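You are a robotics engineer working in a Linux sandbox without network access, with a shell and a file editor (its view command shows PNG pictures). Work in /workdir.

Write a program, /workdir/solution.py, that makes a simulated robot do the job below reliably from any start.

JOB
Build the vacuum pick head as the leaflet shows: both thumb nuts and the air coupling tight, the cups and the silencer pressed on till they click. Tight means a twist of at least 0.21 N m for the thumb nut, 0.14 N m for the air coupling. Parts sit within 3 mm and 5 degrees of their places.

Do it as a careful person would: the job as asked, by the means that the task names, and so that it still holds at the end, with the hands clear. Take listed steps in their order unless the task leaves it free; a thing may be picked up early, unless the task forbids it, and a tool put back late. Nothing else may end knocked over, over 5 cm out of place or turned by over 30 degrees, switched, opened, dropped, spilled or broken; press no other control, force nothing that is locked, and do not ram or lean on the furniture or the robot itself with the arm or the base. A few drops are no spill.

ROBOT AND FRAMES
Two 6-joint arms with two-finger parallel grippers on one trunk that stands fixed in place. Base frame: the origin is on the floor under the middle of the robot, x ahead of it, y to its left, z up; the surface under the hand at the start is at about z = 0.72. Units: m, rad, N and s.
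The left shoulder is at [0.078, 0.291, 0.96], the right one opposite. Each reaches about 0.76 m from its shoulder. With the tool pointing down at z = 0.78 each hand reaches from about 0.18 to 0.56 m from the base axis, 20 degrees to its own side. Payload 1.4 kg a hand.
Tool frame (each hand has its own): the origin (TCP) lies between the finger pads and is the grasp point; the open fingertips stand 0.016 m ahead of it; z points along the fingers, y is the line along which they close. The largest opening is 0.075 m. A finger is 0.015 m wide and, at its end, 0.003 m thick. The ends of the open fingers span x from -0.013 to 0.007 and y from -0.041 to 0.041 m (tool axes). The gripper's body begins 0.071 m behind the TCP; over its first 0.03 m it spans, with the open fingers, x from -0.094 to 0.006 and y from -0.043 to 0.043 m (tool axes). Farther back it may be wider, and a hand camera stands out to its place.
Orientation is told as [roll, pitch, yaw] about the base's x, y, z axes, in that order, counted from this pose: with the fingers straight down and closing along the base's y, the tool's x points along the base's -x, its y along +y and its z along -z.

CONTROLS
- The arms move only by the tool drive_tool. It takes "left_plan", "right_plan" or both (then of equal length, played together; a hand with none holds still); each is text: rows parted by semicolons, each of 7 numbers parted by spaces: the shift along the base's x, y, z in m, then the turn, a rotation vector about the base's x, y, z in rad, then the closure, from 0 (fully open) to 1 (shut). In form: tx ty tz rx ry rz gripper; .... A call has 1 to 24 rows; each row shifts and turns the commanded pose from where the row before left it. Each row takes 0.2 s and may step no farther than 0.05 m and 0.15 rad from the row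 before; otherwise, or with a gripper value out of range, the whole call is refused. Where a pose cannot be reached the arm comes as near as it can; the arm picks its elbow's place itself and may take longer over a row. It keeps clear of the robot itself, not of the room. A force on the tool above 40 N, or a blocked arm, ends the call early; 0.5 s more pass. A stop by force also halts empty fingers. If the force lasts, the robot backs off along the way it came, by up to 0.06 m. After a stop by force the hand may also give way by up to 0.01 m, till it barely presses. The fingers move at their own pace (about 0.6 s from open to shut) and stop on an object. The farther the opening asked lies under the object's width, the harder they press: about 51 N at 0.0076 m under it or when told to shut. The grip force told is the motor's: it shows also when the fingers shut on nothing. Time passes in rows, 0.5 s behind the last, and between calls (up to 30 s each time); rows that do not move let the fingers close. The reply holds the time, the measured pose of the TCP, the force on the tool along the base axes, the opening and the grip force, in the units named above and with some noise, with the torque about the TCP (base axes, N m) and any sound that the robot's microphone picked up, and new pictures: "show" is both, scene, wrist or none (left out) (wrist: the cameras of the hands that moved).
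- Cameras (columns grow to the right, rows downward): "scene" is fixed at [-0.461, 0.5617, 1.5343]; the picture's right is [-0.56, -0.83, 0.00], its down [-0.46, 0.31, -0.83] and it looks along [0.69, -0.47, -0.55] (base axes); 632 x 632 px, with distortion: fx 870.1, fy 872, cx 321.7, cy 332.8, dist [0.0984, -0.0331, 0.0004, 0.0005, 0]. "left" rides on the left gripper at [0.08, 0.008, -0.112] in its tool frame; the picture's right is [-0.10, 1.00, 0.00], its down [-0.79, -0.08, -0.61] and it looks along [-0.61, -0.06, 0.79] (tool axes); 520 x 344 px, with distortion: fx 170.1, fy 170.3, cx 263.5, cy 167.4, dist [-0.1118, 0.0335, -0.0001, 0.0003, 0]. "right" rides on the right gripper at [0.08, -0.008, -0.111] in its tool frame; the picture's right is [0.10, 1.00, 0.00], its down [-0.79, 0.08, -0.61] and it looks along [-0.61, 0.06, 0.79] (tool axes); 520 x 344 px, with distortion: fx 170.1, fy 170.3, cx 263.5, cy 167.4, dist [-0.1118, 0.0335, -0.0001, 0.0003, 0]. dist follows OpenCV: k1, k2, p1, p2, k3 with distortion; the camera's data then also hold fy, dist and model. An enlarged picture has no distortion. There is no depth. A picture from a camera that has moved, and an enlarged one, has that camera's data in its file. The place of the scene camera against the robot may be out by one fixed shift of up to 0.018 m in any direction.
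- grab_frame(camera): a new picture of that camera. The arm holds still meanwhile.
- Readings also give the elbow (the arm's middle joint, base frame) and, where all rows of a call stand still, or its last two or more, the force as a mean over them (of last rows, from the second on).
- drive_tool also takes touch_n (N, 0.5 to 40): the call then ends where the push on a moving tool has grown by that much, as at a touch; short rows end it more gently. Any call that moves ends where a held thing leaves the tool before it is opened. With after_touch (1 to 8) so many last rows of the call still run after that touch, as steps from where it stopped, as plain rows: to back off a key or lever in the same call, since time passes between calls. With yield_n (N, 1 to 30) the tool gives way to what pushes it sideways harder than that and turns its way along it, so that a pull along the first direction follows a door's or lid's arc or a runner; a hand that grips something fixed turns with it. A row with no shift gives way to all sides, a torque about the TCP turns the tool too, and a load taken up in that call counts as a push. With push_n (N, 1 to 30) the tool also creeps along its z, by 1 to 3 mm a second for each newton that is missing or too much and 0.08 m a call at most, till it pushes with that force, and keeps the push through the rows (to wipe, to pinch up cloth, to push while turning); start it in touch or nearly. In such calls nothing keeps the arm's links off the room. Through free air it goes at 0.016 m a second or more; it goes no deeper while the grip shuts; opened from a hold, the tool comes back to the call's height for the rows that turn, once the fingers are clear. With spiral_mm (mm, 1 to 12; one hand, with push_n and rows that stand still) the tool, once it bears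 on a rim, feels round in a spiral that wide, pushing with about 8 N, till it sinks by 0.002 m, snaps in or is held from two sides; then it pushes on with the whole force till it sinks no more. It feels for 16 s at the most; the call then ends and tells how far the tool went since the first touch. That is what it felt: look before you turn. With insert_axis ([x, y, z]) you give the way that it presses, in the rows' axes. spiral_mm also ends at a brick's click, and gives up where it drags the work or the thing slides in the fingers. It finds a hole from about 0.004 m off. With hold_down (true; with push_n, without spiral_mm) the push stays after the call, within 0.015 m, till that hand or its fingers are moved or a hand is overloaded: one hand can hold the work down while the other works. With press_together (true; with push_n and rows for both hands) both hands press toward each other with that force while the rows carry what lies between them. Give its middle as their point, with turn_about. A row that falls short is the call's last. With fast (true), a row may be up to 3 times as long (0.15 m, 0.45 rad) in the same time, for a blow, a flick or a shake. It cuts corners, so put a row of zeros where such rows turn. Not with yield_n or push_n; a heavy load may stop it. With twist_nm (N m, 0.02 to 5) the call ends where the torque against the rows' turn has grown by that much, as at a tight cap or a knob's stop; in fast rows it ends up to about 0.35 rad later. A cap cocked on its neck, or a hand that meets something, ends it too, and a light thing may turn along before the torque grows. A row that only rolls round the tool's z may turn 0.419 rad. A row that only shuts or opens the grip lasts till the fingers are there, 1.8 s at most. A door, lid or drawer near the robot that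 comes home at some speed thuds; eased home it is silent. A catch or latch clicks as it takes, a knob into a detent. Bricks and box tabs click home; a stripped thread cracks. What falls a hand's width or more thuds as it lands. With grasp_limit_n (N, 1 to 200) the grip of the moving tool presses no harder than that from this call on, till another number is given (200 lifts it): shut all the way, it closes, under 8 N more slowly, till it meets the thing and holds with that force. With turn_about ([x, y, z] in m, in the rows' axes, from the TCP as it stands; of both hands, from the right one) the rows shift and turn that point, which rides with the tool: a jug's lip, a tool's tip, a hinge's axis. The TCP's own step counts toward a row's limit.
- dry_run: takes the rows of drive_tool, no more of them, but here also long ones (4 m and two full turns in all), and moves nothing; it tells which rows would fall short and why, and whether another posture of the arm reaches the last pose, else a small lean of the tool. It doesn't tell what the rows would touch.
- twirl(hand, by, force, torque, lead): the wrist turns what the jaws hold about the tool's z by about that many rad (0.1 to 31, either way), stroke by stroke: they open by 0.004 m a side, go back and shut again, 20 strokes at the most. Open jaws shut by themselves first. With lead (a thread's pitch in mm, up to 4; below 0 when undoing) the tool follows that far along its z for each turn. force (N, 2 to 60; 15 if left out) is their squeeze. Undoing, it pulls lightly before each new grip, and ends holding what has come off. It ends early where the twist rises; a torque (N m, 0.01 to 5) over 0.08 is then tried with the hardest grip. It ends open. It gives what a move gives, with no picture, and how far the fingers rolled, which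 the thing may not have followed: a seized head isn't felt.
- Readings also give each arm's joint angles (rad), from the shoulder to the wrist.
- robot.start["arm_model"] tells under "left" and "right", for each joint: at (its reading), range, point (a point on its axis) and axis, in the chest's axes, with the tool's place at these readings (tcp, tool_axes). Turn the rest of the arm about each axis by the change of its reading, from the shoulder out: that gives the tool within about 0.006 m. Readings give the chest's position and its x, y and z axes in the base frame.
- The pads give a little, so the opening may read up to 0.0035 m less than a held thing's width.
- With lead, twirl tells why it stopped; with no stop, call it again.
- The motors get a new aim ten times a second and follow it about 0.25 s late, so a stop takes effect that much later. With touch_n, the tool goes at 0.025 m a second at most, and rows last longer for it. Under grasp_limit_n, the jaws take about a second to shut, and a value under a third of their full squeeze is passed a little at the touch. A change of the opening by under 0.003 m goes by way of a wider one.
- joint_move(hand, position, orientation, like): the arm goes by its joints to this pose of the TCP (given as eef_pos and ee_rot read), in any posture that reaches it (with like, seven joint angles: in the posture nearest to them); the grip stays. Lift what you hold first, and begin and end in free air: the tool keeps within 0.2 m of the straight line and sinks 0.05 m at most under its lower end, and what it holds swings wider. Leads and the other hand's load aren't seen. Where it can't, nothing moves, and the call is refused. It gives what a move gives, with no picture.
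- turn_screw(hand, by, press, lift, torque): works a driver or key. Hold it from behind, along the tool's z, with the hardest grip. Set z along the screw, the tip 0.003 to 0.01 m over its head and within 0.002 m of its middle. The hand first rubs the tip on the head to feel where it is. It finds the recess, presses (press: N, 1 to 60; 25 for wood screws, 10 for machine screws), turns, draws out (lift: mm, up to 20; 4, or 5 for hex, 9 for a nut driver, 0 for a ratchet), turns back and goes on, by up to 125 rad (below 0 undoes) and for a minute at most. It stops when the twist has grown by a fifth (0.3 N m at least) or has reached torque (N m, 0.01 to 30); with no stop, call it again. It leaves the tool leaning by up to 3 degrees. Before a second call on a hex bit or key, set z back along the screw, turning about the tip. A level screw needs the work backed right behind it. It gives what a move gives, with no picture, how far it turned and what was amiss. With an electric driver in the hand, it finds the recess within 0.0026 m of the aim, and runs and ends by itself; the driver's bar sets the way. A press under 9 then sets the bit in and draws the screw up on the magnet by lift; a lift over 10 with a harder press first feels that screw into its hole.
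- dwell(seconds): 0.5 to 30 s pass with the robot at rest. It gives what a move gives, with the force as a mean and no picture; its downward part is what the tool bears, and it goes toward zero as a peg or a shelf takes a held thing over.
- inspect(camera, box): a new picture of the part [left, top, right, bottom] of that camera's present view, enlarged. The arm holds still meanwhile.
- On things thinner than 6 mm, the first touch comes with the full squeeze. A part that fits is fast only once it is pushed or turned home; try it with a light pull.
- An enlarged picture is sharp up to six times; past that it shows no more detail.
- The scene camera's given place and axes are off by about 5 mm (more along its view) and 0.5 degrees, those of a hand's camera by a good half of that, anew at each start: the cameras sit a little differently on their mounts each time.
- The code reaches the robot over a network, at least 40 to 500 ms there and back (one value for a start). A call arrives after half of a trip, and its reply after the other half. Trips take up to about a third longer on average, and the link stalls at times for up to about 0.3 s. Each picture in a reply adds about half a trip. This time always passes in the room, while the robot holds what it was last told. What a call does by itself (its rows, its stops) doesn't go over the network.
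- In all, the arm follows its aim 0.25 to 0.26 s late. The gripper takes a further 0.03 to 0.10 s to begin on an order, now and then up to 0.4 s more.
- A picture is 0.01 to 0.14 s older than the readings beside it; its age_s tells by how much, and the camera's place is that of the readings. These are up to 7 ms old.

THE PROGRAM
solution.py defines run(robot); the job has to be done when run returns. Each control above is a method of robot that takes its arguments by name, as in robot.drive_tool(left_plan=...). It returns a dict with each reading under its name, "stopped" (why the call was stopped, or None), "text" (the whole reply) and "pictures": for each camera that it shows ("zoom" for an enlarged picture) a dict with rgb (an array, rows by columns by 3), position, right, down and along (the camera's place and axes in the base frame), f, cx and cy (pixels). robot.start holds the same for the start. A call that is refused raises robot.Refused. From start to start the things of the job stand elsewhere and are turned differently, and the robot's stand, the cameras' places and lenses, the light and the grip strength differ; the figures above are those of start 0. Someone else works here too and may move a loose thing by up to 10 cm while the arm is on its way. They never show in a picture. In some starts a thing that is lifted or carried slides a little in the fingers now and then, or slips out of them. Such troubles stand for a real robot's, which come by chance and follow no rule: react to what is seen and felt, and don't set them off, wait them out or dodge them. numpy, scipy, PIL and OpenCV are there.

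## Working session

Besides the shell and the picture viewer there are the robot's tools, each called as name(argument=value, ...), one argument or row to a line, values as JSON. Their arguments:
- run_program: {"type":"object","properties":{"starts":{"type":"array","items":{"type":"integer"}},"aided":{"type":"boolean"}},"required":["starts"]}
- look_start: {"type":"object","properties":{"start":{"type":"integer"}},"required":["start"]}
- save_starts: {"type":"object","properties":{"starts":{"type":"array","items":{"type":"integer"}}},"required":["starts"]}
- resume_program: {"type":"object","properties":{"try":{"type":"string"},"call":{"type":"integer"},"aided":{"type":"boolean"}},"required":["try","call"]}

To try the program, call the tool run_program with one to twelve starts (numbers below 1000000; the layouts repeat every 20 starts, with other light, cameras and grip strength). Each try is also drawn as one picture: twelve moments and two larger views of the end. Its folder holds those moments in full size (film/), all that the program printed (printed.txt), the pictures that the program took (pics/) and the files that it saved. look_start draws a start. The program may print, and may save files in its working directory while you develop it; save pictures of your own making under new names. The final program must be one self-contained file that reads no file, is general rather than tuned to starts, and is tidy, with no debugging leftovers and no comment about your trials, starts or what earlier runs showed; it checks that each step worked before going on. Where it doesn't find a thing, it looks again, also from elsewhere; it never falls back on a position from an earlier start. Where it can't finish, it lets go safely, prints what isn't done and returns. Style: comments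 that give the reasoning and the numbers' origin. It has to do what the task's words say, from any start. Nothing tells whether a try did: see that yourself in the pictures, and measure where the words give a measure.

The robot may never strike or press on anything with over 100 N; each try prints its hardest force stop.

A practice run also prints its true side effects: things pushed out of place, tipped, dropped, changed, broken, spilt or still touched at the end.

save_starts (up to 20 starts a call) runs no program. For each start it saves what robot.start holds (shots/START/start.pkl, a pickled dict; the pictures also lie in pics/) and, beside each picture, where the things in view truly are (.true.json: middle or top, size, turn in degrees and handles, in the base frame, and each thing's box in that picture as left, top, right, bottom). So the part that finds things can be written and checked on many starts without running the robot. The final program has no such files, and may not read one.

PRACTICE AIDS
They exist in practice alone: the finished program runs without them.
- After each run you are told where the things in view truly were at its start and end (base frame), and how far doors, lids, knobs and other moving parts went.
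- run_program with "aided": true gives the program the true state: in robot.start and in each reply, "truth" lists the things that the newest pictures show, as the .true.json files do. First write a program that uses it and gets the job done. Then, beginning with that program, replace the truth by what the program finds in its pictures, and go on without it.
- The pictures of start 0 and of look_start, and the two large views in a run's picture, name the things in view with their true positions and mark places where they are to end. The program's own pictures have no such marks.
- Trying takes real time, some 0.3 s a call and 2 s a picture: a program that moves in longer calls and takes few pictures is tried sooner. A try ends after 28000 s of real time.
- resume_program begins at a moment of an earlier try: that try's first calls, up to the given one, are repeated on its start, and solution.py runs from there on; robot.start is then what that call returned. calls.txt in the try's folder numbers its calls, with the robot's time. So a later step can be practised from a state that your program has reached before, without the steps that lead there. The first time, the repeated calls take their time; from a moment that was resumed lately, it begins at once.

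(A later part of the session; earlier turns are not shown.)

```bash
cd /workdir && cat src/p40* src/p42*
```

```text
# ---------------------------------------------------------------- looking

class Thing:
    """A part with its frame: in the room if loose, on the manifold if fitted, on the tool if held."""

    def __init__(self, shape, frame):
        self.shape, self.frame = shape, frame
        # Until it is seen from near, a loose part is known to some millimetres, and rests on its floor.
        if shape is KEEPER:
            self.doubt = spread((4, 4, 1.5), (1, 1, 2))
        elif self.stands:
            self.doubt = spread((5, 5, 1), (0.5, 0.5, 0.1))
        else:
            self.doubt = spread_about(frame, flat_pose(*self.waist, heading(frame[:3, 2])), (5, 5, 3), (0.1, 8, 8))

    @property
    def stands(self):
        return self.frame[2, 2] > 0.9

    @property
    def waist(self):
        return carry(self.frame, UP * self.shape.waist)

    @property
    def hull(self):
        return carry(self.frame, self.shape.hull)

    def yaws(self):
        """The two yaws of the tool at which the fingers close across it; None if any yaw will do."""
        if self.shape is KEEPER or not self.stands:
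            yaw = heading(-self.frame[:3, 0 if self.shape is KEEPER else 2])
            return [yaw, yaw + math.pi]
        return None

    def suited(self, yaw):
        """Of the yaws that suit it, the nearest to this one."""
        return min(self.yaws() or [yaw], key=lambda other: abs(wrap(other - yaw)))


class Hand(Arm):
    """An arm with its camera."""

    def __init__(self, robot, side, belief):
        super().__init__(robot, side, belief)
        picture = robot.start["pictures"][side]
        self.lens = {key: picture[key] for key in ("f", "cx", "cy", "dist")}
        self.view = np.array(picture["rgb"].shape[1::-1])
        self.eye = inv(self.linkage.forward(self.joints)[0]) @ camera_pose(picture)
        self.tint = table_tint(picture["rgb"])
        self.held = None

    def box_round(self, points, smallest):
        """The part of the wide view that holds these points of the tool's frame."""
        lens = self.lens
        rays = carry(inv(self.eye), points)
        rays = rays[:, :2] / np.maximum(rays[:, 2:], 0.02)
        spot = np.minimum((rays ** 2).sum(axis=1, keepdims=True), 3)
        pixels = rays * (1 + lens["dist"][0] * spot + lens["dist"][1] * spot ** 2) * lens["f"] + (lens["cx"], lens["cy"])
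        whole = self.view
        pixels = np.clip(pixels, 0, whole)
        size = whole * np.clip((np.ptp(pixels, axis=0) / whole).max(), smallest, 1)
        corner = np.clip((pixels.min(axis=0) + pixels.max(axis=0) - size) / 2, 0, whole - size)
        return [int(v) for v in (*corner, *(corner + size))]

    def play_rows(self, path, openings, **options):
        try:
            super().play_rows(path, openings, **options)
        finally:
            self.check_hold()

    def check_hold(self):
        if self.held and self.opening < self.held.shape.grip_radius:
            name, self.held = self.held.shape.name, None
            raise Missing(f"the {name} has slipped out of the {self.side} hand")

    def hold(self, shape, frame):
        """Notes a part's frame on the tool, turned about its own axis so that its y is the closing line."""
        spin = heading(frame[1, :2]) - math.pi / 2
        if shape is KEEPER:
            spin = math.pi * round(spin / math.pi)
        self.held = Thing(shape, frame @ flat_pose(0, 0, 0, spin))

    @property
    def load(self):
        """The held part's frame in the room."""
        return self.pose @ self.held.frame

    def holding(self, frame):
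        """The tool's pose that brings the held part to this frame."""
        return frame @ inv(self.held.frame)

    def press(self, force):
        """Presses the held part down with that force, and takes all sideways strain off it."""
        self.drive(self.between(self.command, self.joints + self.effort(force, self.load[:3, 3]), 8 * MM), still=1)

    def picture(self, box):
        """That part of the view, enlarged, with the hand itself masked."""
        self.settle()
        self.check_hold()
        shot = Shot(self.call("inspect", camera=self.side, box=box)["pictures"]["zoom"], self.tint, self.camera)
        for side in (-1, 1):
            for corners in (np.vstack([FINGER[:7], FINGER_ROOT[[0, 2]]]), np.vstack([FINGER[6:], FINGER_ROOT])):
                shot.hide(carry(self.pose, finger_points(corners, self.opening, side) * MM))
        body = [(x, y, z) for x in (-94, 8) for y in (-50, 50) for z in (-130, -64)]
        shot.hide(carry(self.pose, np.array(body) * MM))
        return shot

    def look(self, points, margin=0.0, zoom=6):
        """A picture of these points of the room, enlarged as far as they and the zoom allow."""
        points = np.reshape(points, (-1, 1, 3)) + margin * np.vstack([np.eye(3), -np.eye(3)])
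        return self.picture(self.box_round(carry(inv(self.pose), points.reshape(-1, 3)), 1 / zoom))

    def face(self, point, swing, tilt, distance):
        """Brings the camera that far from a point, which then shows clear of the fingers. False if out of reach.

        swing turns the view away from the arm's own direction, tilt counts from the vertical.
        """
        yaw = self.bearing(point) + swing * DEG * self.sign
        for slant in np.arange(tilt, 62, 4) * DEG:
            axes = tool_axes(yaw, slant - 15 * DEG)
            target = pose(point + distance * leaning(yaw, slant)[:, 2] - axes @ self.eye[:3, 3], axes)
            if self.slack_at(target) > 0.03:
                self.travel(target, opening=None if self.held else FULL_OPENING)
                return True
        return False

    @property
    def camera(self):
        return self.pose @ self.eye

    def calibrate_eye(self):
        """Finds the camera's true place on the hand from the outline of the dark fingers.

        Of pictures from several stations the brightest is kept at each pixel, so that nothing
        dark behind the fingers remains.
        """
        box = self.box_round(np.array([(0, -34, 25), (0, 34, 25), (6, -34, -30), (6, 34, -30)]) * MM, 0.3)
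        pictures = []
        for x, y, z, yaw, lean in ((0.27, 0.3, 0.97, -12, 0), (0.33, 0.22, 0.98, -29, 6), (0.39, 0.12, 0.99, -12, 20)):
            station = pose((x, y * self.sign, z), tool_axes(yaw * DEG * self.sign, lean * DEG))
            self.move(station, opening=34 * MM, still=2)
            pictures.append(self.call("inspect", camera=self.side, box=box)["pictures"]["zoom"])
        brightest = np.max([picture["rgb"] for picture in pictures], axis=0)
        shot = Shot({**pictures[0], "rgb": brightest}, self.tint, self.camera)
        edges = finger_edges(self.opening)
        model = lambda frame: unmasked(shot, frame, edges, shot.mask)
        fit = Fit(shot, inv(self.eye), spread(3, 0.3), model, (24, 16, 10, 6, 4, 3, 2, 2))
        SHOW("eye", shot, [fit], step_between(inv(self.eye), fit.frame) * U6, bad=fit.share < 0.6)  #DBG
        if fit.share < 0.5:
            raise Trouble(f"the {self.side} camera does not show its fingers")
        self.eye = inv(fit.frame)

    def sensitivity(self, thing):
        """How the pose of a thing in the camera's frame depends on the arm's unknowns."""
        errors = self.belief.mean[self.part]
        seen = inv(self.camera) @ thing
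        effect = np.zeros((6, len(self.belief.mean)))
        for i, change in enumerate(np.eye(15) * 1e-5):
            camera = self.true_pose(self.joints, errors + change, self.play) @ self.eye
            effect[:, self.part.start + i] = step_between(seen, inv(camera) @ thing) / 1e-5
        return effect

    def track_manifold(self, shot, model, reaches, start=None):
        """Fits the manifold in a picture; the result is for take_in."""
        manifold = self.belief.manifold
        effect = self.sensitivity(manifold)
        effect[:2, 30:32] = manifold[:2, :2].T
        effect[5, 32] = 1
        expected = effect @ self.belief.cov @ effect.T + spread(0.2, 0.1)
        guess = inv(self.camera) @ manifold
        fit = Fit(shot, guess, expected, model, reaches, start)
        fit.evidence = effect, expected, step_between(guess, fit.frame), fit.information
        return fit
# ---------------------------------------------------------------- finding things in views from many sides

DARK, BARE = LIGHT, 5  # with the channels' names, these number the colours that a pixel can have
CELL = 2 * MM
PLAN = np.stack(np.meshgrid(np.arange(0.16, 0.8, CELL), np.arange(-0.5, 0.5, CELL), [0.0], indexing="ij"), axis=-1)[:, :, 0]
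TRAY_TOP = TABLE + 12 * MM
TRAY_SIZE = np.array([100, 50]) * MM  # half sizes


def ramp(value, zero, one):
    return np.clip((value - zero) / (one - zero), 0, 1)


def colours_of(shot):
    """How much each pixel has of each colour. The limits lie midway between the table's and the parts'."""
    hue = shot.channels / np.maximum(shot.channels[LIGHT], 0.15)
    beige = ramp(np.maximum(np.abs(hue[METAL]), np.abs(hue[BRASS])), 0.1, 0.05)
    light = shot.channels[LIGHT]
    if beige.mean() > 0.1:  # the camera sets its exposure anew for each picture
        light = light / np.median(light[beige > 0])
    brass, red, blue = ramp(hue[BRASS], 0.2, 0.45), ramp(hue[RED], 0.4, 0.8), ramp(hue[METAL], 0.5, 0.95)
    metal = ramp(hue[METAL], 0.04, 0.11) * (1 - blue) * ramp(light, 0.5, 0.7)
    dark = ramp(light, 0.6, 0.45) * (1 - brass) * (1 - red) * (1 - blue)
    return np.float32([dark, metal, brass, red, blue, beige * ramp(light, 0.45, 0.6)])


class Survey:
    """Pictures of the bench from many sides. A thing is where its colours agree in all of them."""

    def __init__(self, shots):
        self.shots = shots
        self.colours = [colours_of(shot) for shot in shots]

    def sample(self, index, colour, points):
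        """That colour at points of the room in one picture, and whether they are in view there."""
        shot = self.shots[index]
        pixels = shot.pixels(carry(inv(shot.camera), points)).astype(np.float32)
        seen = cv2.remap(1 - shot.mask, pixels, None, cv2.INTER_NEAREST)
        return cv2.remap(self.colours[index][colour], pixels, None, cv2.INTER_LINEAR) * seen, seen

    def from_above(self, colour, height):
        """For each cell of the plan, the share of the views in which it has that colour at that height."""
        points = PLAN + np.multiply.outer(height, UP)
        values, seen = np.sum([self.sample(i, colour, points) for i in range(len(self.shots))], axis=0)
        return values / np.maximum(seen, 2)

    def plates(self, colour, height, half_size, count):
        """The frames of so many level rectangles of that colour, with their scores (up to 1)."""
        image = self.from_above(colour, height).astype(np.float32)
        half = int(norm(half_size) / CELL) + 6
        x, y = np.mgrid[-half:half + 1, -half:half + 1] * CELL
        scores, yaws = [], np.arange(0, 180, 2) * DEG
        for yaw in yaws:
            along, across = x * math.cos(yaw) + y * math.sin(yaw), y * math.cos(yaw) - x * math.sin(yaw)
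            outside = np.maximum(np.abs(along) - half_size[0], np.abs(across) - half_size[1])
            inner, outer = (outside < 0) & (outside > -12 * MM), (outside > 0) & (outside < 10 * MM)
            scores.append(cv2.filter2D(image, -1, np.float32(inner / inner.sum() - outer / outer.sum())))
        best, scores = np.argmax(scores, axis=0), np.max(scores, axis=0)
        found = []
        for _ in range(count):
            cell = np.unravel_index(scores.argmax(), scores.shape)
            found.append((scores[cell], flat_pose(*PLAN[cell][:2], height, yaws[best[cell]])))
            scores[norm(PLAN - PLAN[cell], axis=2) < 1.5 * half_size[0]] = 0
        return found

    def hide(self, points):
        """Marks the hull of these points as explained in all pictures."""
        for shot in self.shots:
            shot.hide(points, 2)

    def agreement(self, shape, feet, axis):
        """For each guess at a part's foot: its colours within its outline, less those round it."""
        main = shape.paint[0][2]
        heights = [z for z, _, colour in shape.paint if colour == main]
        inside = [(z, r, angle, colour) for z, r, colour in shape.paint for angle in (-0.8, 0, 0.8)]
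        around = [(z, np.interp(z * MM, shape.heights, shape.radii) / MM + 4, angle, main)
                  for z in set(heights) for angle in (-1.57, 1.57)]
        around += [(z, r, angle, main) for angle in (-0.4, 0, 0.4) for z, r in (
            (shape.length / MM + 3, -shape.radii[-2:].max() / MM - 3), (min(heights) - 7, shape.radius / MM + 3))]
        z, r, angle, colours = np.array(inside + around).T
        weights = np.r_[np.full(len(inside), 1 / len(inside)), np.full(len(around), -1 / len(around))]
        spots = np.c_[z, r * np.cos(angle), r * np.sin(angle)] * MM
        total, views = np.zeros(len(feet)), np.zeros(len(feet))
        for i, shot in enumerate(self.shots):
            pixels = shot.pixels(carry(inv(shot.camera), feet + axis * shape.waist))
            shown = np.flatnonzero(((pixels > 0) & (pixels < shot.mask.shape[::-1])).all(axis=1))
            if not len(shown):
                continue
            side = unit(np.cross(axis, shot.camera[:3, 3] - feet[shown]))
            points = feet[shown, None] + spots[:, :1] * axis + spots[:, 1:] @ np.stack([np.cross(side, axis), side], axis=1)
            score, seen = 0, 0
            for colour in set(colours):
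                these = colours == colour
                values, in_view = self.sample(i, int(colour), points[:, these])
                score += values @ weights[these]
                seen += in_view @ np.maximum(weights[these], 0)
            total[shown] += np.where(seen > 0.6, score / np.maximum(seen, 0.6), 0)
            views[shown] += seen > 0.6
        return total / np.maximum(views + 0.3, min(2.5, len(self.shots)))

    def centred(self, shape, frame):
        """The frame, shifted by up to 12 mm to where a part agrees best."""
        shifts = np.mgrid[-8:9, -8:9, 0:1].reshape(3, -1).T * 1.5 * MM
        scores = self.agreement(shape, frame[:3, 3] + shifts, frame[:3, 2]) - 4 * norm(shifts, axis=1)
        return shifted(frame, shifts[scores.argmax()])

    def guesses(self, shape, floor, table):
        """The best feet and axes for a part, standing or lying, wherever its main colour shows."""
        middle, main = shape.paint[0][0] * MM, shape.paint[0][2]
        found = []
        for height, axes in ((middle, [UP]), (shape.radius, [toward(yaw * DEG) for yaw in range(0, 360, 15)])):
            image = self.from_above(main, floor + height)
            blob = cv2.blur(image, (5, 5)) - cv2.blur(image, (21, 21))
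            cells = (blob > 0.12) & (cv2.dilate(image, np.ones((5, 5))) > 0.55) & table
            if not cells.any():
                continue
            spots = (PLAN[cells] + UP * (floor[cells, None] + height))[:30000]
            scores = np.array([self.agreement(shape, spots - axis * middle, axis) for axis in axes])
            best, scores = scores.argmax(axis=0), scores.max(axis=0)
            while scores.max() > 0.3:
                i = scores.argmax()
                found.append((shape, spots[i] - axes[best[i]] * middle, axes[best[i]]))
                scores[norm(spots - spots[i], axis=1) < 12 * MM] = 0
        return found

    def parts(self, wanted, floor, table):
        """The frames of the wanted parts (shape: count). Each find explains its pixels before the next."""
        wanted = dict(wanted)
        guesses = [guess for shape in wanted if wanted[shape] for guess in self.guesses(shape, floor, table)]
        found = []
        while guesses:
            scores = [self.agreement(shape, foot[None], axis)[0] for shape, foot, axis in guesses]
            if max(scores) < 0.35:
                break
            shape, foot, axis = guesses.pop(int(np.argmax(scores)))
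            found.append(Thing(shape, axis_pose(foot, axis)))
            found[-1].score = max(scores)  #DBG
            self.hide(carry(found[-1].frame, shape.hull))
            wanted[shape] -= 1
            guesses = [guess for guess in guesses if wanted[guess[0]]]
        return found
```

```bash
cd /workdir && cat src/p45*
```

```text
# ---------------------------------------------------------------- what stands where

PAD = np.array([-1, 0, 7]) * MM  # the spot between the fingers, near their tips, that takes a part's axis
TIPS = np.array([(-5.3, 0, 15.3), (6, 0, 15.5)]) * MM
# Margins of the opening over a part's width: where it stands loose, and among the others on the manifold.
LOOSE_MARGIN, FITTED_MARGIN = 14 * MM, 8 * MM
MANIFOLD_BOXES = np.array([(0, 142, 20), (-46, 54, 26)]) * MM  # the bar and the block: middle's y, half sizes


def block(frame, length, width, rounding, top):
    """An obstacle that rises from the table: a rectangle with rounded rim, by its half sizes."""
    return frame[0, 3], frame[1, 3], heading(frame[:3, 0]), length, width, rounding, top


# The robot's own platform, measured in the scene camera's pictures, with the margin that the arms keep.
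PLATFORM = block(pose(), 0.16, 0.43, 0.015, 0.88)


def blocks_of(shape, frame):
    if shape is KEEPER:
        return [block(frame, *KEEPER.half_size, 0, frame[2, 3] + KEEPER.length)]
    if frame[2, 2] > 0.9:
        return [block(frame, 0, 0, radius, frame[2, 3] + height) for height, radius in zip(shape.heights, shape.radii)
                if radius > shape.radii[shape.heights > height].max(initial=0)]
    middle = carry(frame, UP * shape.length / 2)
    return [block(flat_pose(*middle, heading(frame[:3, 2])), max(shape.length / 2 - shape.radius / 2, 0), 0,
                  shape.radius, carry(frame, shape.hull)[:, 2].max())]


def beside(points, blocks):
    """For each obstacle and point, how far the point lies outside it as seen from above; and the tops."""
    x, y, yaw, length, width, rounding, top = np.array(blocks).T[..., None]
    dx, dy = points[:, 0] - x, points[:, 1] - y
    along = np.abs(dx * np.cos(yaw) + dy * np.sin(yaw)) - length
    across = np.abs(dy * np.cos(yaw) - dx * np.sin(yaw)) - width
    outside = np.hypot(np.maximum(along, 0), np.maximum(across, 0)) + np.minimum(np.maximum(along, across), 0)
    return outside - rounding, top


def on_plan(image, points):
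    """The values of a map of the plan under these points."""
    cells = ((points - PLAN[0, 0])[..., :2] / CELL).round().astype(int)
    return image[tuple(np.moveaxis(np.clip(cells, 0, np.array(image.shape) - 1), -1, 0))]


def resting(shape, spot, axes):
    """The frame with these axes at which a part has its middle over a spot and touches the spot's height."""
    hull = shape.hull @ axes.T
    return pose(spot - (*hull.mean(axis=0)[:2], hull[:, 2].min()), axes)


def grip_pose(thing, yaw, lean, floor=TABLE):
    """The tool's pose for taking a part, with the fingertips as low as the part or its floor allow."""
    axes = tool_axes(yaw, lean)
    dip = -((TIPS - PAD) @ axes[2]).min()
    if thing.shape is KEEPER:
        # The farther the arm has to lean, the nearer to its own end it takes the plate.
        spot = thing.frame[:3, 3] + UP * (KEEPER.grip_from + dip) - toward(yaw) * 2 * MM * lean / DEG
    elif thing.stands:
        spot = carry(thing.frame, UP * (thing.shape.grip_from + dip))
    else:
        spot = thing.waist
        spot[2] = max(spot[2], floor + 1.5 * MM + dip)
    return pose(spot - axes @ PAD, axes)


class Bench:
    """The things of the job, as far as they have been seen."""

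    def __init__(self, belief):
        self.belief = belief
        self.loose = []
        self.fitted = [Thing(STUD, pose((x * MM, 0, 0))) for x in STUDS]
        self.trays, self.keeper_rest = [], []  # their obstacles
        self.walls = np.full(PLAN.shape[:2], TABLE)  # the height of all that does not belong to the job
        self.inland = np.zeros(PLAN.shape[:2])  # the distance from the rim of the usable table

    def placed(self, thing):
        """A fitted part as it stands in the room."""
        return Thing(thing.shape, self.belief.manifold @ thing.frame)

    def surroundings(self, without=None):
        """The obstacles apart from the manifold and what is fitted to it."""
        return [PLATFORM] + self.trays + self.keeper_rest + [
            one for thing in self.loose if thing is not without for one in blocks_of(thing.shape, thing.frame)]

    def blocks(self, without=None):
        manifold = self.belief.manifold
        body = [block(manifold @ pose((0, y, 0)), *size, 0, manifold[2, 3]) for y, *size in MANIFOLD_BOXES]
        return self.surroundings(without) + body + [
            one for thing in self.fitted if thing is not without for one in blocks_of(thing.shape, manifold @ thing.frame)]

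    def floor(self, points):
        """The height of the flat thing under each point."""
        outside, top = beside(points.reshape(-1, 3), [one for one in self.blocks() if not one[5]])
        return np.where(outside < 0, top, TABLE).max(axis=0).reshape(points.shape[:-1])

    def clearance(self, points, blocks):
        """The least distance of the points from the obstacles and the table."""
        outside, top = beside(points, blocks)
        return min(np.maximum(outside, points[:, 2] - top).min(), (points[:, 2] - on_plan(self.walls, points)).min())

    def take_stock(self, survey, wanted):
        """Finds the trays, the usable table and the wanted loose parts in a survey."""
        self.loose, self.trays = [], []
        for _, tray in survey.plates(DARK, TRAY_TOP, TRAY_SIZE, 2):
            # The left tray has sockets, the right one short pegs, at a pitch of 50 mm.
            radius, height = (10 * MM, 12 * MM) if tray[1, 3] > 0 else (3 * MM, 5 * MM)
            self.trays += [block(tray, *TRAY_SIZE, 0, TRAY_TOP)] + [
                block(tray @ pose((x * MM, y * MM, 0)), 0, 0, radius, TRAY_TOP + height)
                for x in (-75, -25, 25, 75) for y in (-25, 25)]
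        if wanted[KEEPER]:
            finds = [survey.plates(RED, TABLE + top * MM, KEEPER.half_size, 1)[0] for top in (8, 24)]
            score, top = max(finds, key=lambda find: find[0])
            SAY("keeper", [round(float(f[0]), 2) for f in finds])  #DBG
            if score > 0.5:
                self.loose.append(Thing(KEEPER, shifted(top, -UP * KEEPER.length)))
                if not self.keeper_rest:  # a spine with two crossbars
                    self.keeper_rest = [block(top, 95 * MM, 8 * MM, 0, TABLE + 16 * MM)] + [
                        block(top @ pose((x * MM, 0, 0)), 8 * MM, 26 * MM, 0, TABLE + 24 * MM) for x in (-95, 95)]

        floor = self.floor(PLAN)
        table = np.uint8((survey.from_above(BARE, TABLE) > 0.5) | (floor > TABLE))
        table = cv2.morphologyEx(table, cv2.MORPH_CLOSE, np.ones((25, 25)))  # over the small parts
        self.inland = cv2.distanceTransform(table, cv2.DIST_L2, 3) * CELL
        # What stands behind the table's front edge is taken to rise as steeply as the leaflet.
        foreign = np.uint8((table == 0) & (np.cumsum(table, axis=0) > 0))
        self.walls = TABLE + math.tan(65 * DEG) * cv2.distanceTransform(foreign, cv2.DIST_L2, 3) * CELL

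        manifold = self.belief.manifold
        for thing in self.fitted:
            survey.hide(carry(manifold @ thing.frame, thing.shape.hull))
        turned = {shape: count for shape, count in wanted.items() if shape is not KEEPER}
        self.loose += survey.parts(turned, floor, table > 0)

    def stance(self, hand, pose_at, opening, without=None, yaws=None, least=0.03):
        """The best yaw for the tool, as (cost, yaw); the cost is infinite if there is none.

        pose_at(yaw) gives the tool's pose. Cheap is what leaves room round the hand, keeps the joints
        off their stops, also 45 mm higher up, and turns the wrist little.
        """
        blocks, points = self.blocks(without), hand_points(opening)
        bearing = hand.bearing(pose_at(0)[:3, 3])
        yaws = bearing + np.arange(-100, 101, 10) * DEG if yaws is None else yaws
        best = math.inf, None
        for yaw in sorted(yaws, key=lambda yaw: abs(wrap(yaw - bearing))):
            cost = 0.3 * abs(wrap(yaw - bearing))
            if cost > best[0]:
                break
            target = pose_at(yaw)
            room = self.clearance(carry(target, points), blocks)
            cost += 2 * max(0, 1 - room / (5 * MM)) ** 2
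            if room < -1 * MM or cost > best[0]:
                continue
            slack = hand.slack_at(shifted(target, 45 * MM * UP))
            if slack > least:
                slack = min(slack, hand.slack_at(target))
                cost += 4 * max(0, 0.15 - slack)
                if slack > least and cost < best[0]:
                    best = cost, yaw
        return best

    def gripping(self, hand, thing, lean, margin, yaws=None, without=None):
        """The stance in which a hand grips a thing with that lean."""
        floor = self.floor(thing.waist)
        return self.stance(hand, lambda yaw: grip_pose(thing, yaw, lean, floor), 2 * thing.shape.grip_radius + margin,
                           without or thing, yaws or thing.yaws())

    def free_spots(self, room):
        """Places on the bare table, well within its rim, with that much room round them."""
        spots = PLAN[::10, ::10].reshape(-1, 3) + UP * TABLE
        return spots[(on_plan(self.inland, spots) > room + 0.02) & (beside(spots, self.blocks())[0].min(axis=0) > room)]

    def assembly_edges(self, shot, frame, without=None):
        """The edges of the manifold and the fitted parts that show if it lies at this frame."""
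        eye, mask = inv(frame)[:3, 3], shot.mask
        covers = []
        for thing in self.fitted:
            covers.append(np.zeros_like(mask))
            points = carry(thing.frame, thing.shape.hull)
            points[:, 2] = np.maximum(points[:, 2], 0)
            shot.cover(covers[-1], carry(frame, points))
        standing = sum(cover for cover, thing in zip(covers, self.fitted) if thing.shape is not KEEPER)
        rows = [unmasked(shot, frame, MANIFOLD_EDGES, mask + sum(covers))]
        for cover, thing in zip(covers, self.fitted):
            if thing is without or thing.shape is STUD:
                continue
            edges = moved_edges(thing.frame, thing.shape.edges(carry(inv(thing.frame), eye)))
            if thing.shape is KEEPER:
                rows.append(unmasked(shot, frame, edges, mask + standing)[::2])
            else:
                rows.append(unmasked(shot, frame, above(edges, self.deck(thing)), mask + standing - cover))
        return np.vstack(rows)

    def deck(self, thing):
        """The height on the manifold below which a fitted part is hidden."""
        covered = thing.frame[1, 3] > -20 * MM and any(other.shape is KEEPER for other in self.fitted)
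        return 13 * MM if covered and thing.shape is not KEEPER else 1 * MM
```

```bash
cd /workdir && cat src/p50*
```

```text
# ---------------------------------------------------------------- what a hand does with one part

FULL_GRIP = 200  # as a limit on the grip force, this lifts the limit
# The search reaches (pixels) of a fit from a guess that is good to some millimetres, or to one.
WIDE, NARROW = (20, 14, 10, 7, 5, 3, 2, 2), (6, 4, 3, 2, 2)


class Place:
    """Where a part belongs on the manifold, in mm: its foot is first guided at entry and ends at seat."""

    def __init__(self, shape, x, y, entry, seat):
        self.shape, self.frame = shape, pose(np.array([x, y, seat]) * MM)
        self.depth = (entry - seat) * MM
        self.thing = None  # the part, once it is there
        self.done = False

    def __str__(self):
        return f"the {self.shape.name} at {self.frame[0, 3] / MM:+.0f} mm along the manifold"


def fit_part(shot, shape, guess, cov, reaches, start=None):
    """Fits a part in a picture. The guess, the start and the result's place are frames of the room."""
    model = lambda frame: unmasked(shot, frame, shape.edges(inv(frame)[:3, 3]), shot.mask)
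    seen = lambda frame: inv(shot.camera) @ frame
    fit = Fit(shot, seen(guess), cov, model, reaches, seen(guess if start is None else start))
    fit.place = shot.camera @ fit.frame
    return fit


def best_fit(fits):
    return max(fits, key=lambda fit: fit.share)


class Fitter:
    """Works with one hand at a time, while the other one is parked."""

    def __init__(self, robot):
        self.belief = Belief()
        self.bench = Bench(self.belief)
        self.hands = [Hand(robot, side, self.belief) for side in ("right", "left")]
        self.hand = self.hands[0]

    def use(self, hand):
        if hand is not self.hand:
            self.hand.park()
            self.hand = hand

    def nearer_hand(self, point):
        return min(self.hands, key=lambda hand: hand.distance(point))

    # ---- seeing

    def manifold_shot(self, margin, place=None):
        """A picture of the manifold, or of a place and the 13 cm of the bar next to it."""
        points = np.c_[MANIFOLD_OUTLINE, np.zeros(len(MANIFOLD_OUTLINE))] * MM
        if place and place.shape is not KEEPER:
            middle = np.clip(place.frame[0, 3] / MM, -75, 75)
            points = np.vstack([np.array([(middle + x, y, 0) for x in (-65, 65) for y in (-20, 20)]) * MM,
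                                carry(place.frame, place.shape.hull + UP * place.depth)])
        shot = self.hand.look(carry(self.belief.manifold, points), margin, 4)
        if self.hand.held:
            shot.hide(carry(self.hand.load, self.hand.held.shape.hull), 5)
        return shot

    def search_manifold(self, shot, span, yaws, cell):
        """The manifold's frame in the camera's, within that span and those yaws of where it is believed."""
        plane = inv(shot.camera) @ self.belief.manifold
        edges = self.bench.assembly_edges(shot, plane)
        if len(edges) < 50:
            return plane
        return search_plane(shot, plane, flattened(edges, inv(plane)[:3, 3]), span, yaws * DEG, cell)[1]

    def fit_manifold(self, shot, span=0.0, least=0.65, without=None):
        """Takes the manifold's place in a picture into the belief, if that least share of its edges is found."""
        start = inv(shot.camera) @ self.belief.manifold
        if span:
            start = self.search_manifold(shot, span, np.arange(-9, 10, 1.5), 1.5 * MM)
        edges = self.bench.assembly_edges(shot, start, without)
        fit = self.hand.track_manifold(shot, lambda frame: edges, (8, 5, 3, 2, 2), start)
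        SHOW("man", shot, [fit], span, fit.evidence[2] * U6, bad=fit.share < 0.78)  #DBG
        if fit.share < least or fit.hits < 60:
            return False
        self.belief.update(*fit.evidence)
        shot.camera = self.hand.camera
        return True

    def follow_manifold(self, shot, without=None):
        """The same for a manifold that may have been pushed a little."""
        if not self.fit_manifold(shot, without=without):
            self.belief.jostle_manifold(8, 3)
            if not self.fit_manifold(shot, 15 * MM, without=without):
                raise Missing("the manifold is not where it was")

    def see_load(self, cov=spread((0.5, 0.5, 0.3), 0.7)):
        """Finds how the part sits in the fingers, also after it has slid or swung between the pads."""
        hand, shape = self.hand, self.hand.held.shape
        shot = hand.look(carry(hand.load, shape.hull), 12 * MM)
        fit = fit_part(shot, shape, hand.load, cov, (10,) + NARROW)
        if fit.share < 0.75:
            slid = spread_about(hand.held.frame, pose(PAD), (4, 0.3, 4), (0.5, 10, 0.5))
            fit = best_fit([fit] + [
                fit_part(shot, shape, hand.load, slid, WIDE, hand.pose @ swing @ hand.held.frame @ pose(UP * slide * MM))
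                for swing in (pose(PAD, turn((0, angle * DEG, 0))) @ pose(-PAD) for angle in (0, -12, 12))
                for slide in (0, -5, -10)])
        SHOW("load", shot, [fit], shape.name, step_between(hand.load, fit.place) * U6, bad=fit.share < 0.75)  #DBG
        if fit.share < 0.5:
            raise Trouble(f"the {shape.name} is not seen properly in the {hand.side} hand")
        hand.hold(shape, inv(hand.pose) @ fit.place)

    def locate(self, thing, spins=(0,)):
        """Finds a loose part within 12 mm of its place, turned by one of the spins (degrees)."""
        shape = thing.shape
        shot = self.hand.look(thing.hull, 14 * MM, 5)
        eye = shot.camera[:3, 3]
        for other in self.bench.loose:
            if norm(other.waist - eye) < norm(thing.waist - eye) - 10 * MM:
                shot.hide(other.hull)
        middle, fits = thing.hull.mean(axis=0), []
        for spin in spins:
            start = guess = pose(middle, turn(UP * spin * DEG)) @ pose(-middle) @ thing.frame
            if shape is not KEEPER:
                start = Survey([shot]).centred(shape, guess)
            # From one posture to the next the arm's own place is in doubt too.
            fits.append(fit_part(shot, shape, guess, thing.doubt + spread(0.7, 0.3), WIDE, start))
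        fit = best_fit(fits)
        SHOW("part", shot, [fit], shape.name, gap(thing.frame, fit.place) * U6, bad=fit.share < 0.7 or not thing.stands)  #DBG
        if fit.share < 0.5:
            raise Missing(f"a {shape.name} is not where it was")
        thing.frame, thing.doubt = fit.place, fit.cov

    def height_over_seat(self, place):
        """How far a part stands over its seat, as the hand's camera now sees it."""
        self.belief.jostle_manifold(0.5, 0.2)
        shot = self.manifold_shot(5 * MM, place)
        self.follow_manifold(shot, place.thing)
        seat, eye = self.belief.manifold @ place.frame, shot.camera[:3, 3]
        for other in map(self.bench.placed, self.bench.fitted):
            if place.shape is KEEPER and other.shape is not KEEPER or (
                    other.shape is not KEEPER and norm((other.waist - eye)[:2]) < norm((seat[:3, 3] - eye)[:2]) - 10 * MM):
                shot.hide(other.hull[other.hull[:, 2] > self.belief.manifold[2, 3]])
        deck = self.bench.deck(place.thing) - place.frame[2, 3]
        model = lambda frame: unmasked(shot, frame, above(place.shape.edges(inv(frame)[:3, 3]), deck), shot.mask)
        guess = inv(shot.camera) @ seat
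        fit = best_fit([Fit(shot, guess, spread((0.3, 0.3, 10), (1, 1, 0.3)), model, (10,) + NARROW, guess @ pose(UP * height))
                        for height in np.arange(0, place.depth + 2 * MM, 3 * MM)])
        SHOW("seat", shot, [fit], place.shape.name, step_between(guess, fit.frame) * U6, bad=fit.share < 0.7)  #DBG
        if fit.share < 0.5:
            raise Missing(f"{place} is not seen there")
        return step_between(guess, fit.frame)[2]

    # ---- taking and letting go

    def hover(self, thing, target, margin):
        """Goes to where the open fingertips are 14 mm over a part. Returns the height over the gripping pose."""
        rise = thing.hull[:, 2].max() - carry(target, TIPS)[:, 2].min() + 14 * MM
        self.hand.travel(shifted(target, UP * rise), opening=2 * thing.shape.grip_radius + margin)
        return rise

    def come_down(self, target, rise):
        self.hand.line_up(shifted(target, UP * (rise - 8 * MM)), 2.5 * MM)
        self.hand.correct(shifted(target, UP * 6 * MM), stride=12 * MM)
        self.hand.line_up(target, 1.5 * MM, stride=4 * MM)

    def pick(self, thing, yaw, lean):
        hand, shape = self.hand, thing.shape
        floor = self.bench.floor(thing.waist)
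        rise = self.hover(thing, grip_pose(thing, yaw, lean, floor), LOOSE_MARGIN)
        self.locate(thing)
        target = grip_pose(thing, thing.suited(yaw), lean, floor)
        self.come_down(target, rise)
        SAY("grip", gap(hand.pose, target)[:3] * 1e3)  #DBG
        hand.grip(0, grasp_limit_n=FULL_GRIP)
        self.bench.loose.remove(thing)
        frame = inv(hand.pose) @ thing.frame
        frame[:3, 3] -= carry(frame, UP * shape.waist) * (0, 1, 0)  # the jaws have centred it
        hand.hold(shape, frame)
        hand.correct(shifted(hand.pose, UP * 25 * MM), stride=8 * MM)
        hand.move(hand.eased(shifted(hand.pose, UP * 45 * MM)))
        self.see_load(spread((0.7, 0.7, 0.5), 1.5))

    def let_go(self, top, opening):
        """Opens without strain and rises till the fingertips are 15 mm over that height."""
        hand = self.hand
        hand.relax()
        hand.held = None
        hand.grip(opening)
        rise = top + 15 * MM - carry(hand.pose, TIPS)[:, 2].min()
        if rise > 0:
            hand.move(shifted(hand.pose, UP * rise), stride=12 * MM)

    def set_down(self, frame):
        """Puts the held part on the table at this frame."""
        hand, shape = self.hand, self.hand.held.shape
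        at = lambda height: hand.holding(shifted(frame, UP * height * MM))
        hand.travel(at(20))
        self.see_load()
        for height in (10, 4, -2):
            hand.correct(at(height), stride=4 * MM)
        hand.press(2)
        thing = Thing(shape, hand.load)
        SAY("set down", gap(frame, hand.load) * U6)  #DBG
        self.let_go(thing.hull[:, 2].max(), 2 * shape.radius + LOOSE_MARGIN)
        if thing.frame[2, 2] > math.cos(shape.sway + 5 * DEG):
            thing = Thing(shape, flat_pose(*thing.frame[:2, 3], TABLE, 0))
        self.bench.loose.append(thing)

    # ---- fitting

    def insert(self, place, yaw):
        """Brings the held part to its place, and lets go of it when it is in as far as it goes without turning."""
        hand, shape = self.hand, place.shape

        def entry(height=0):
            seat = Thing(shape, self.belief.manifold @ place.frame)
            return flat_pose(*(seat.frame[:3, 3] + UP * (place.depth + height * MM)), seat.suited(yaw))

        lift = 8 if shape is KEEPER else 0  # the stems' barbs stand that much over the shoulders that guide it
        hand.travel(hand.holding(entry(18 + lift)))
        for _ in range(3):
            self.see_load()
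            self.follow_manifold(self.manifold_shot(5 * MM, place))
            far = norm(gap(hand.load, entry())[:2]) > 8 * MM
            hand.line_up(hand.holding(entry((18 if far else 10) + lift)), 2 * MM)
            if not far:
                break
        hand.heard = ""
        for height in (5 + lift, 2):
            hand.correct(hand.holding(entry(height)), stride=4 * MM)
        self.feel_in(entry(), 2 * MM if shape in TIGHT else 5 * MM if shape is KEEPER else 3.2 * MM)
        if shape not in TIGHT:
            self.push_home(place, shifted(entry(), -UP * place.depth))
        place.thing = Thing(shape, place.frame @ pose(UP * (place.depth - 3 * MM if shape in TIGHT else 0)))
        self.bench.fitted.append(place.thing)
        self.let_go(self.bench.placed(place.thing).hull[:, 2].max() + lift * 3 * MM, 2 * shape.grip_radius + FITTED_MARGIN)

    def feel_in(self, entry, depth):
        """Lowers the held part with about 3 N until it is that deep under the entry.

        While it rests on the rim, friction holds it off the middle, so the command is moved
        farther and farther toward the middle until it slides there and drops in.
        """
        hand = self.hand
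        offset, trace = np.zeros(6), [gap(entry, hand.load) * U6]
        for count in range(12):
            aim = pose(entry[:3, 3] + offset[:3] - UP * (depth + 1 * MM), turn(offset[3:]) @ entry[:3, :3])
            joints = hand.nearby(hand.holding(aim)) + hand.lead + hand.effort(min(count, 2), hand.load[:3, 3])
            hand.drive(hand.between(hand.command, joints, 3 * MM))
            miss = gap(hand.load, entry)
            trace.append(-miss * U6)  #DBG
            if miss[2] > depth:
                SAY("in", count, " ".join("(%.1f %.1f %.1f|%.1f)" % tuple(w[[0, 1, 2, 5]]) for w in trace))  #DBG
                return
            offset[:2] += unit(miss[:2]) * max(1.2 * norm(miss[:2]), 0.8 * MM)
            offset[5] += miss[5]
        SAY("not in", " ".join("(%.1f %.1f %.1f|%.1f)" % tuple(w[[0, 1, 2, 5]]) for w in trace))  #DBG
        raise Trouble(f"the {hand.held.shape.name} does not go in")

    def push_home(self, place, seat):
        """Pushes ever harder until the part is down, and has clicked if it is one that clicks."""
        hand = self.hand
        hand.correct(hand.holding(shifted(seat, -UP * 3 * MM)), stride=5 * MM)
        for force in (4, 8, 14, 22):
            hand.press(force)
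            SAY("pressed", force, gap(seat, hand.load) * U6, hand.heard)  #DBG
            if "snap" in hand.heard if place.shape in CLICKING else gap(seat, hand.load)[2] < 2 * MM:
                return
        if gap(seat, hand.load)[2] > 2 * MM:
            raise Trouble(f"{place} does not go home")

    def screw(self, place, lean, yaws):
        """Runs a part down its thread in strokes from the first of the yaws to the last, and tightens it.

        A light grip serves as a clutch: it slips at about 0.011 N m for each newton.
        """
        hand, shape, thing = self.hand, place.shape, place.thing
        opening = 2 * shape.grip_radius + FITTED_MARGIN + 2 * MM
        at = lambda yaw: grip_pose(self.bench.placed(thing), yaw, lean)

        def arc(first, last):
            joints, path = hand.joints, []
            for yaw in np.linspace(first, last, int(abs(last - first) / 0.3) + 2)[1:]:
                joints = hand.reach(at(yaw), joints)
                path.append(joints + lead)
            return path + path[-1:] * 2

        yaw = middle = np.mean(yaws)
        rise = self.hover(self.bench.placed(thing), at(yaw), opening - 2 * shape.grip_radius)
        thing.frame = place.frame @ pose(UP * self.height_over_seat(place))
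        self.come_down(at(yaw), rise)
        lead = 0.5 * hand.lead
        for count in range(int(1.5 * place.depth / PITCH * 2 * math.pi / (yaws[0] - yaws[1])) + 3):
            path = [hand.command] + arc(yaw, yaws[0])
            hand.play_rows(path, [opening] * (len(path) - 1) + [0], fast=True, grasp_limit_n=12)
            if hand.opening < 1.6 * shape.grip_radius:
                raise Missing(f"{place} is not between the fingers")
            path, yaw = arc(yaws[0], yaws[1]), yaws[1]
            hand.play_rows(path, [0] * len(path), fast=True, grasp_limit_n=12)
            thing.frame[2, 3] = max(place.frame[2, 3], thing.frame[2, 3] - PITCH * (yaws[0] - yaws[1]) / (2 * math.pi))
            SAY("stroke", count, (thing.frame - place.frame)[2, 3] * 1e3, hand.twist, gap(at(yaw), hand.pose) * U6, TRUE(shape, hand.pose))  #DBG
            if hand.twist > 0.1 and thing.frame[2, 3] < place.frame[2, 3] + 2 * MM:
                start = min(yaws[0], middle + 0.3)
                hand.play_rows([hand.command] + arc(yaw, start), [opening] * (len(arc(yaw, start)) + 1), fast=True)
                tight, yaw = self.tighten(at, start, yaws[1], TIGHT[shape])
                if tight:
                    thing.frame = place.frame
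                    return self.let_go(self.bench.placed(thing).hull[:, 2].max(), opening)
        raise Trouble(f"{place} does not get tight")

    def tighten(self, at, yaw, last, torque):
        """Turns on with a firm grip until the twist has been well over the torque in three steps.

        The twist reads about 0.03 N m high and scatters by 0.04. Returns the success and the yaw.
        """
        hand = self.hand
        wanted = torque + 0.08
        grip, firm, slipping = (wanted + 0.03) / 0.011, 0, 0
        hand.correct(at(yaw))
        hand.grip(0, grasp_limit_n=grip)
        lead = 0.5 * hand.lead
        while yaw > last and firm < 3:
            yaw -= 0.025 if hand.twist > 0.1 else 0.06
            hand.drive([hand.nearby(at(yaw)) + lead], still=1, grasp_limit_n=grip)
            SAY("tighten", grip, hand.twist, (hand.command - hand.joints) * 1e3, TRUE(None, hand.pose))  #DBG
            firm += hand.twist > wanted
            slipping += 0.1 < hand.twist < wanted
            if slipping > 4:
                grip, slipping = 1.25 * grip, 0
        return firm == 3, yaw

    def pull(self, stud, lean, yaw, way):
        """Drags the manifold by one of its studs."""
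        hand = self.hand
        rise = self.hover(self.bench.placed(stud), grip_pose(self.bench.placed(stud), yaw, lean), LOOSE_MARGIN)
        self.follow_manifold(self.manifold_shot(5 * MM))
        target = grip_pose(self.bench.placed(stud), yaw, lean)
        self.come_down(target, rise)
        hand.grip(0, grasp_limit_n=FULL_GRIP)
        # The soft arm trails by about 12 mm under the manifold's friction.
        hand.drive(np.array(hand.route([shifted(target, way + unit(way) * 12 * MM)], 6 * MM)) + hand.lead, still=1)
        SAY("pulled", way * 1e3, gap(target, hand.pose) * U6)  #DBG
        self.let_go(self.bench.placed(stud).hull[:, 2].max(), 2 * STUD.grip_radius + LOOSE_MARGIN)
```

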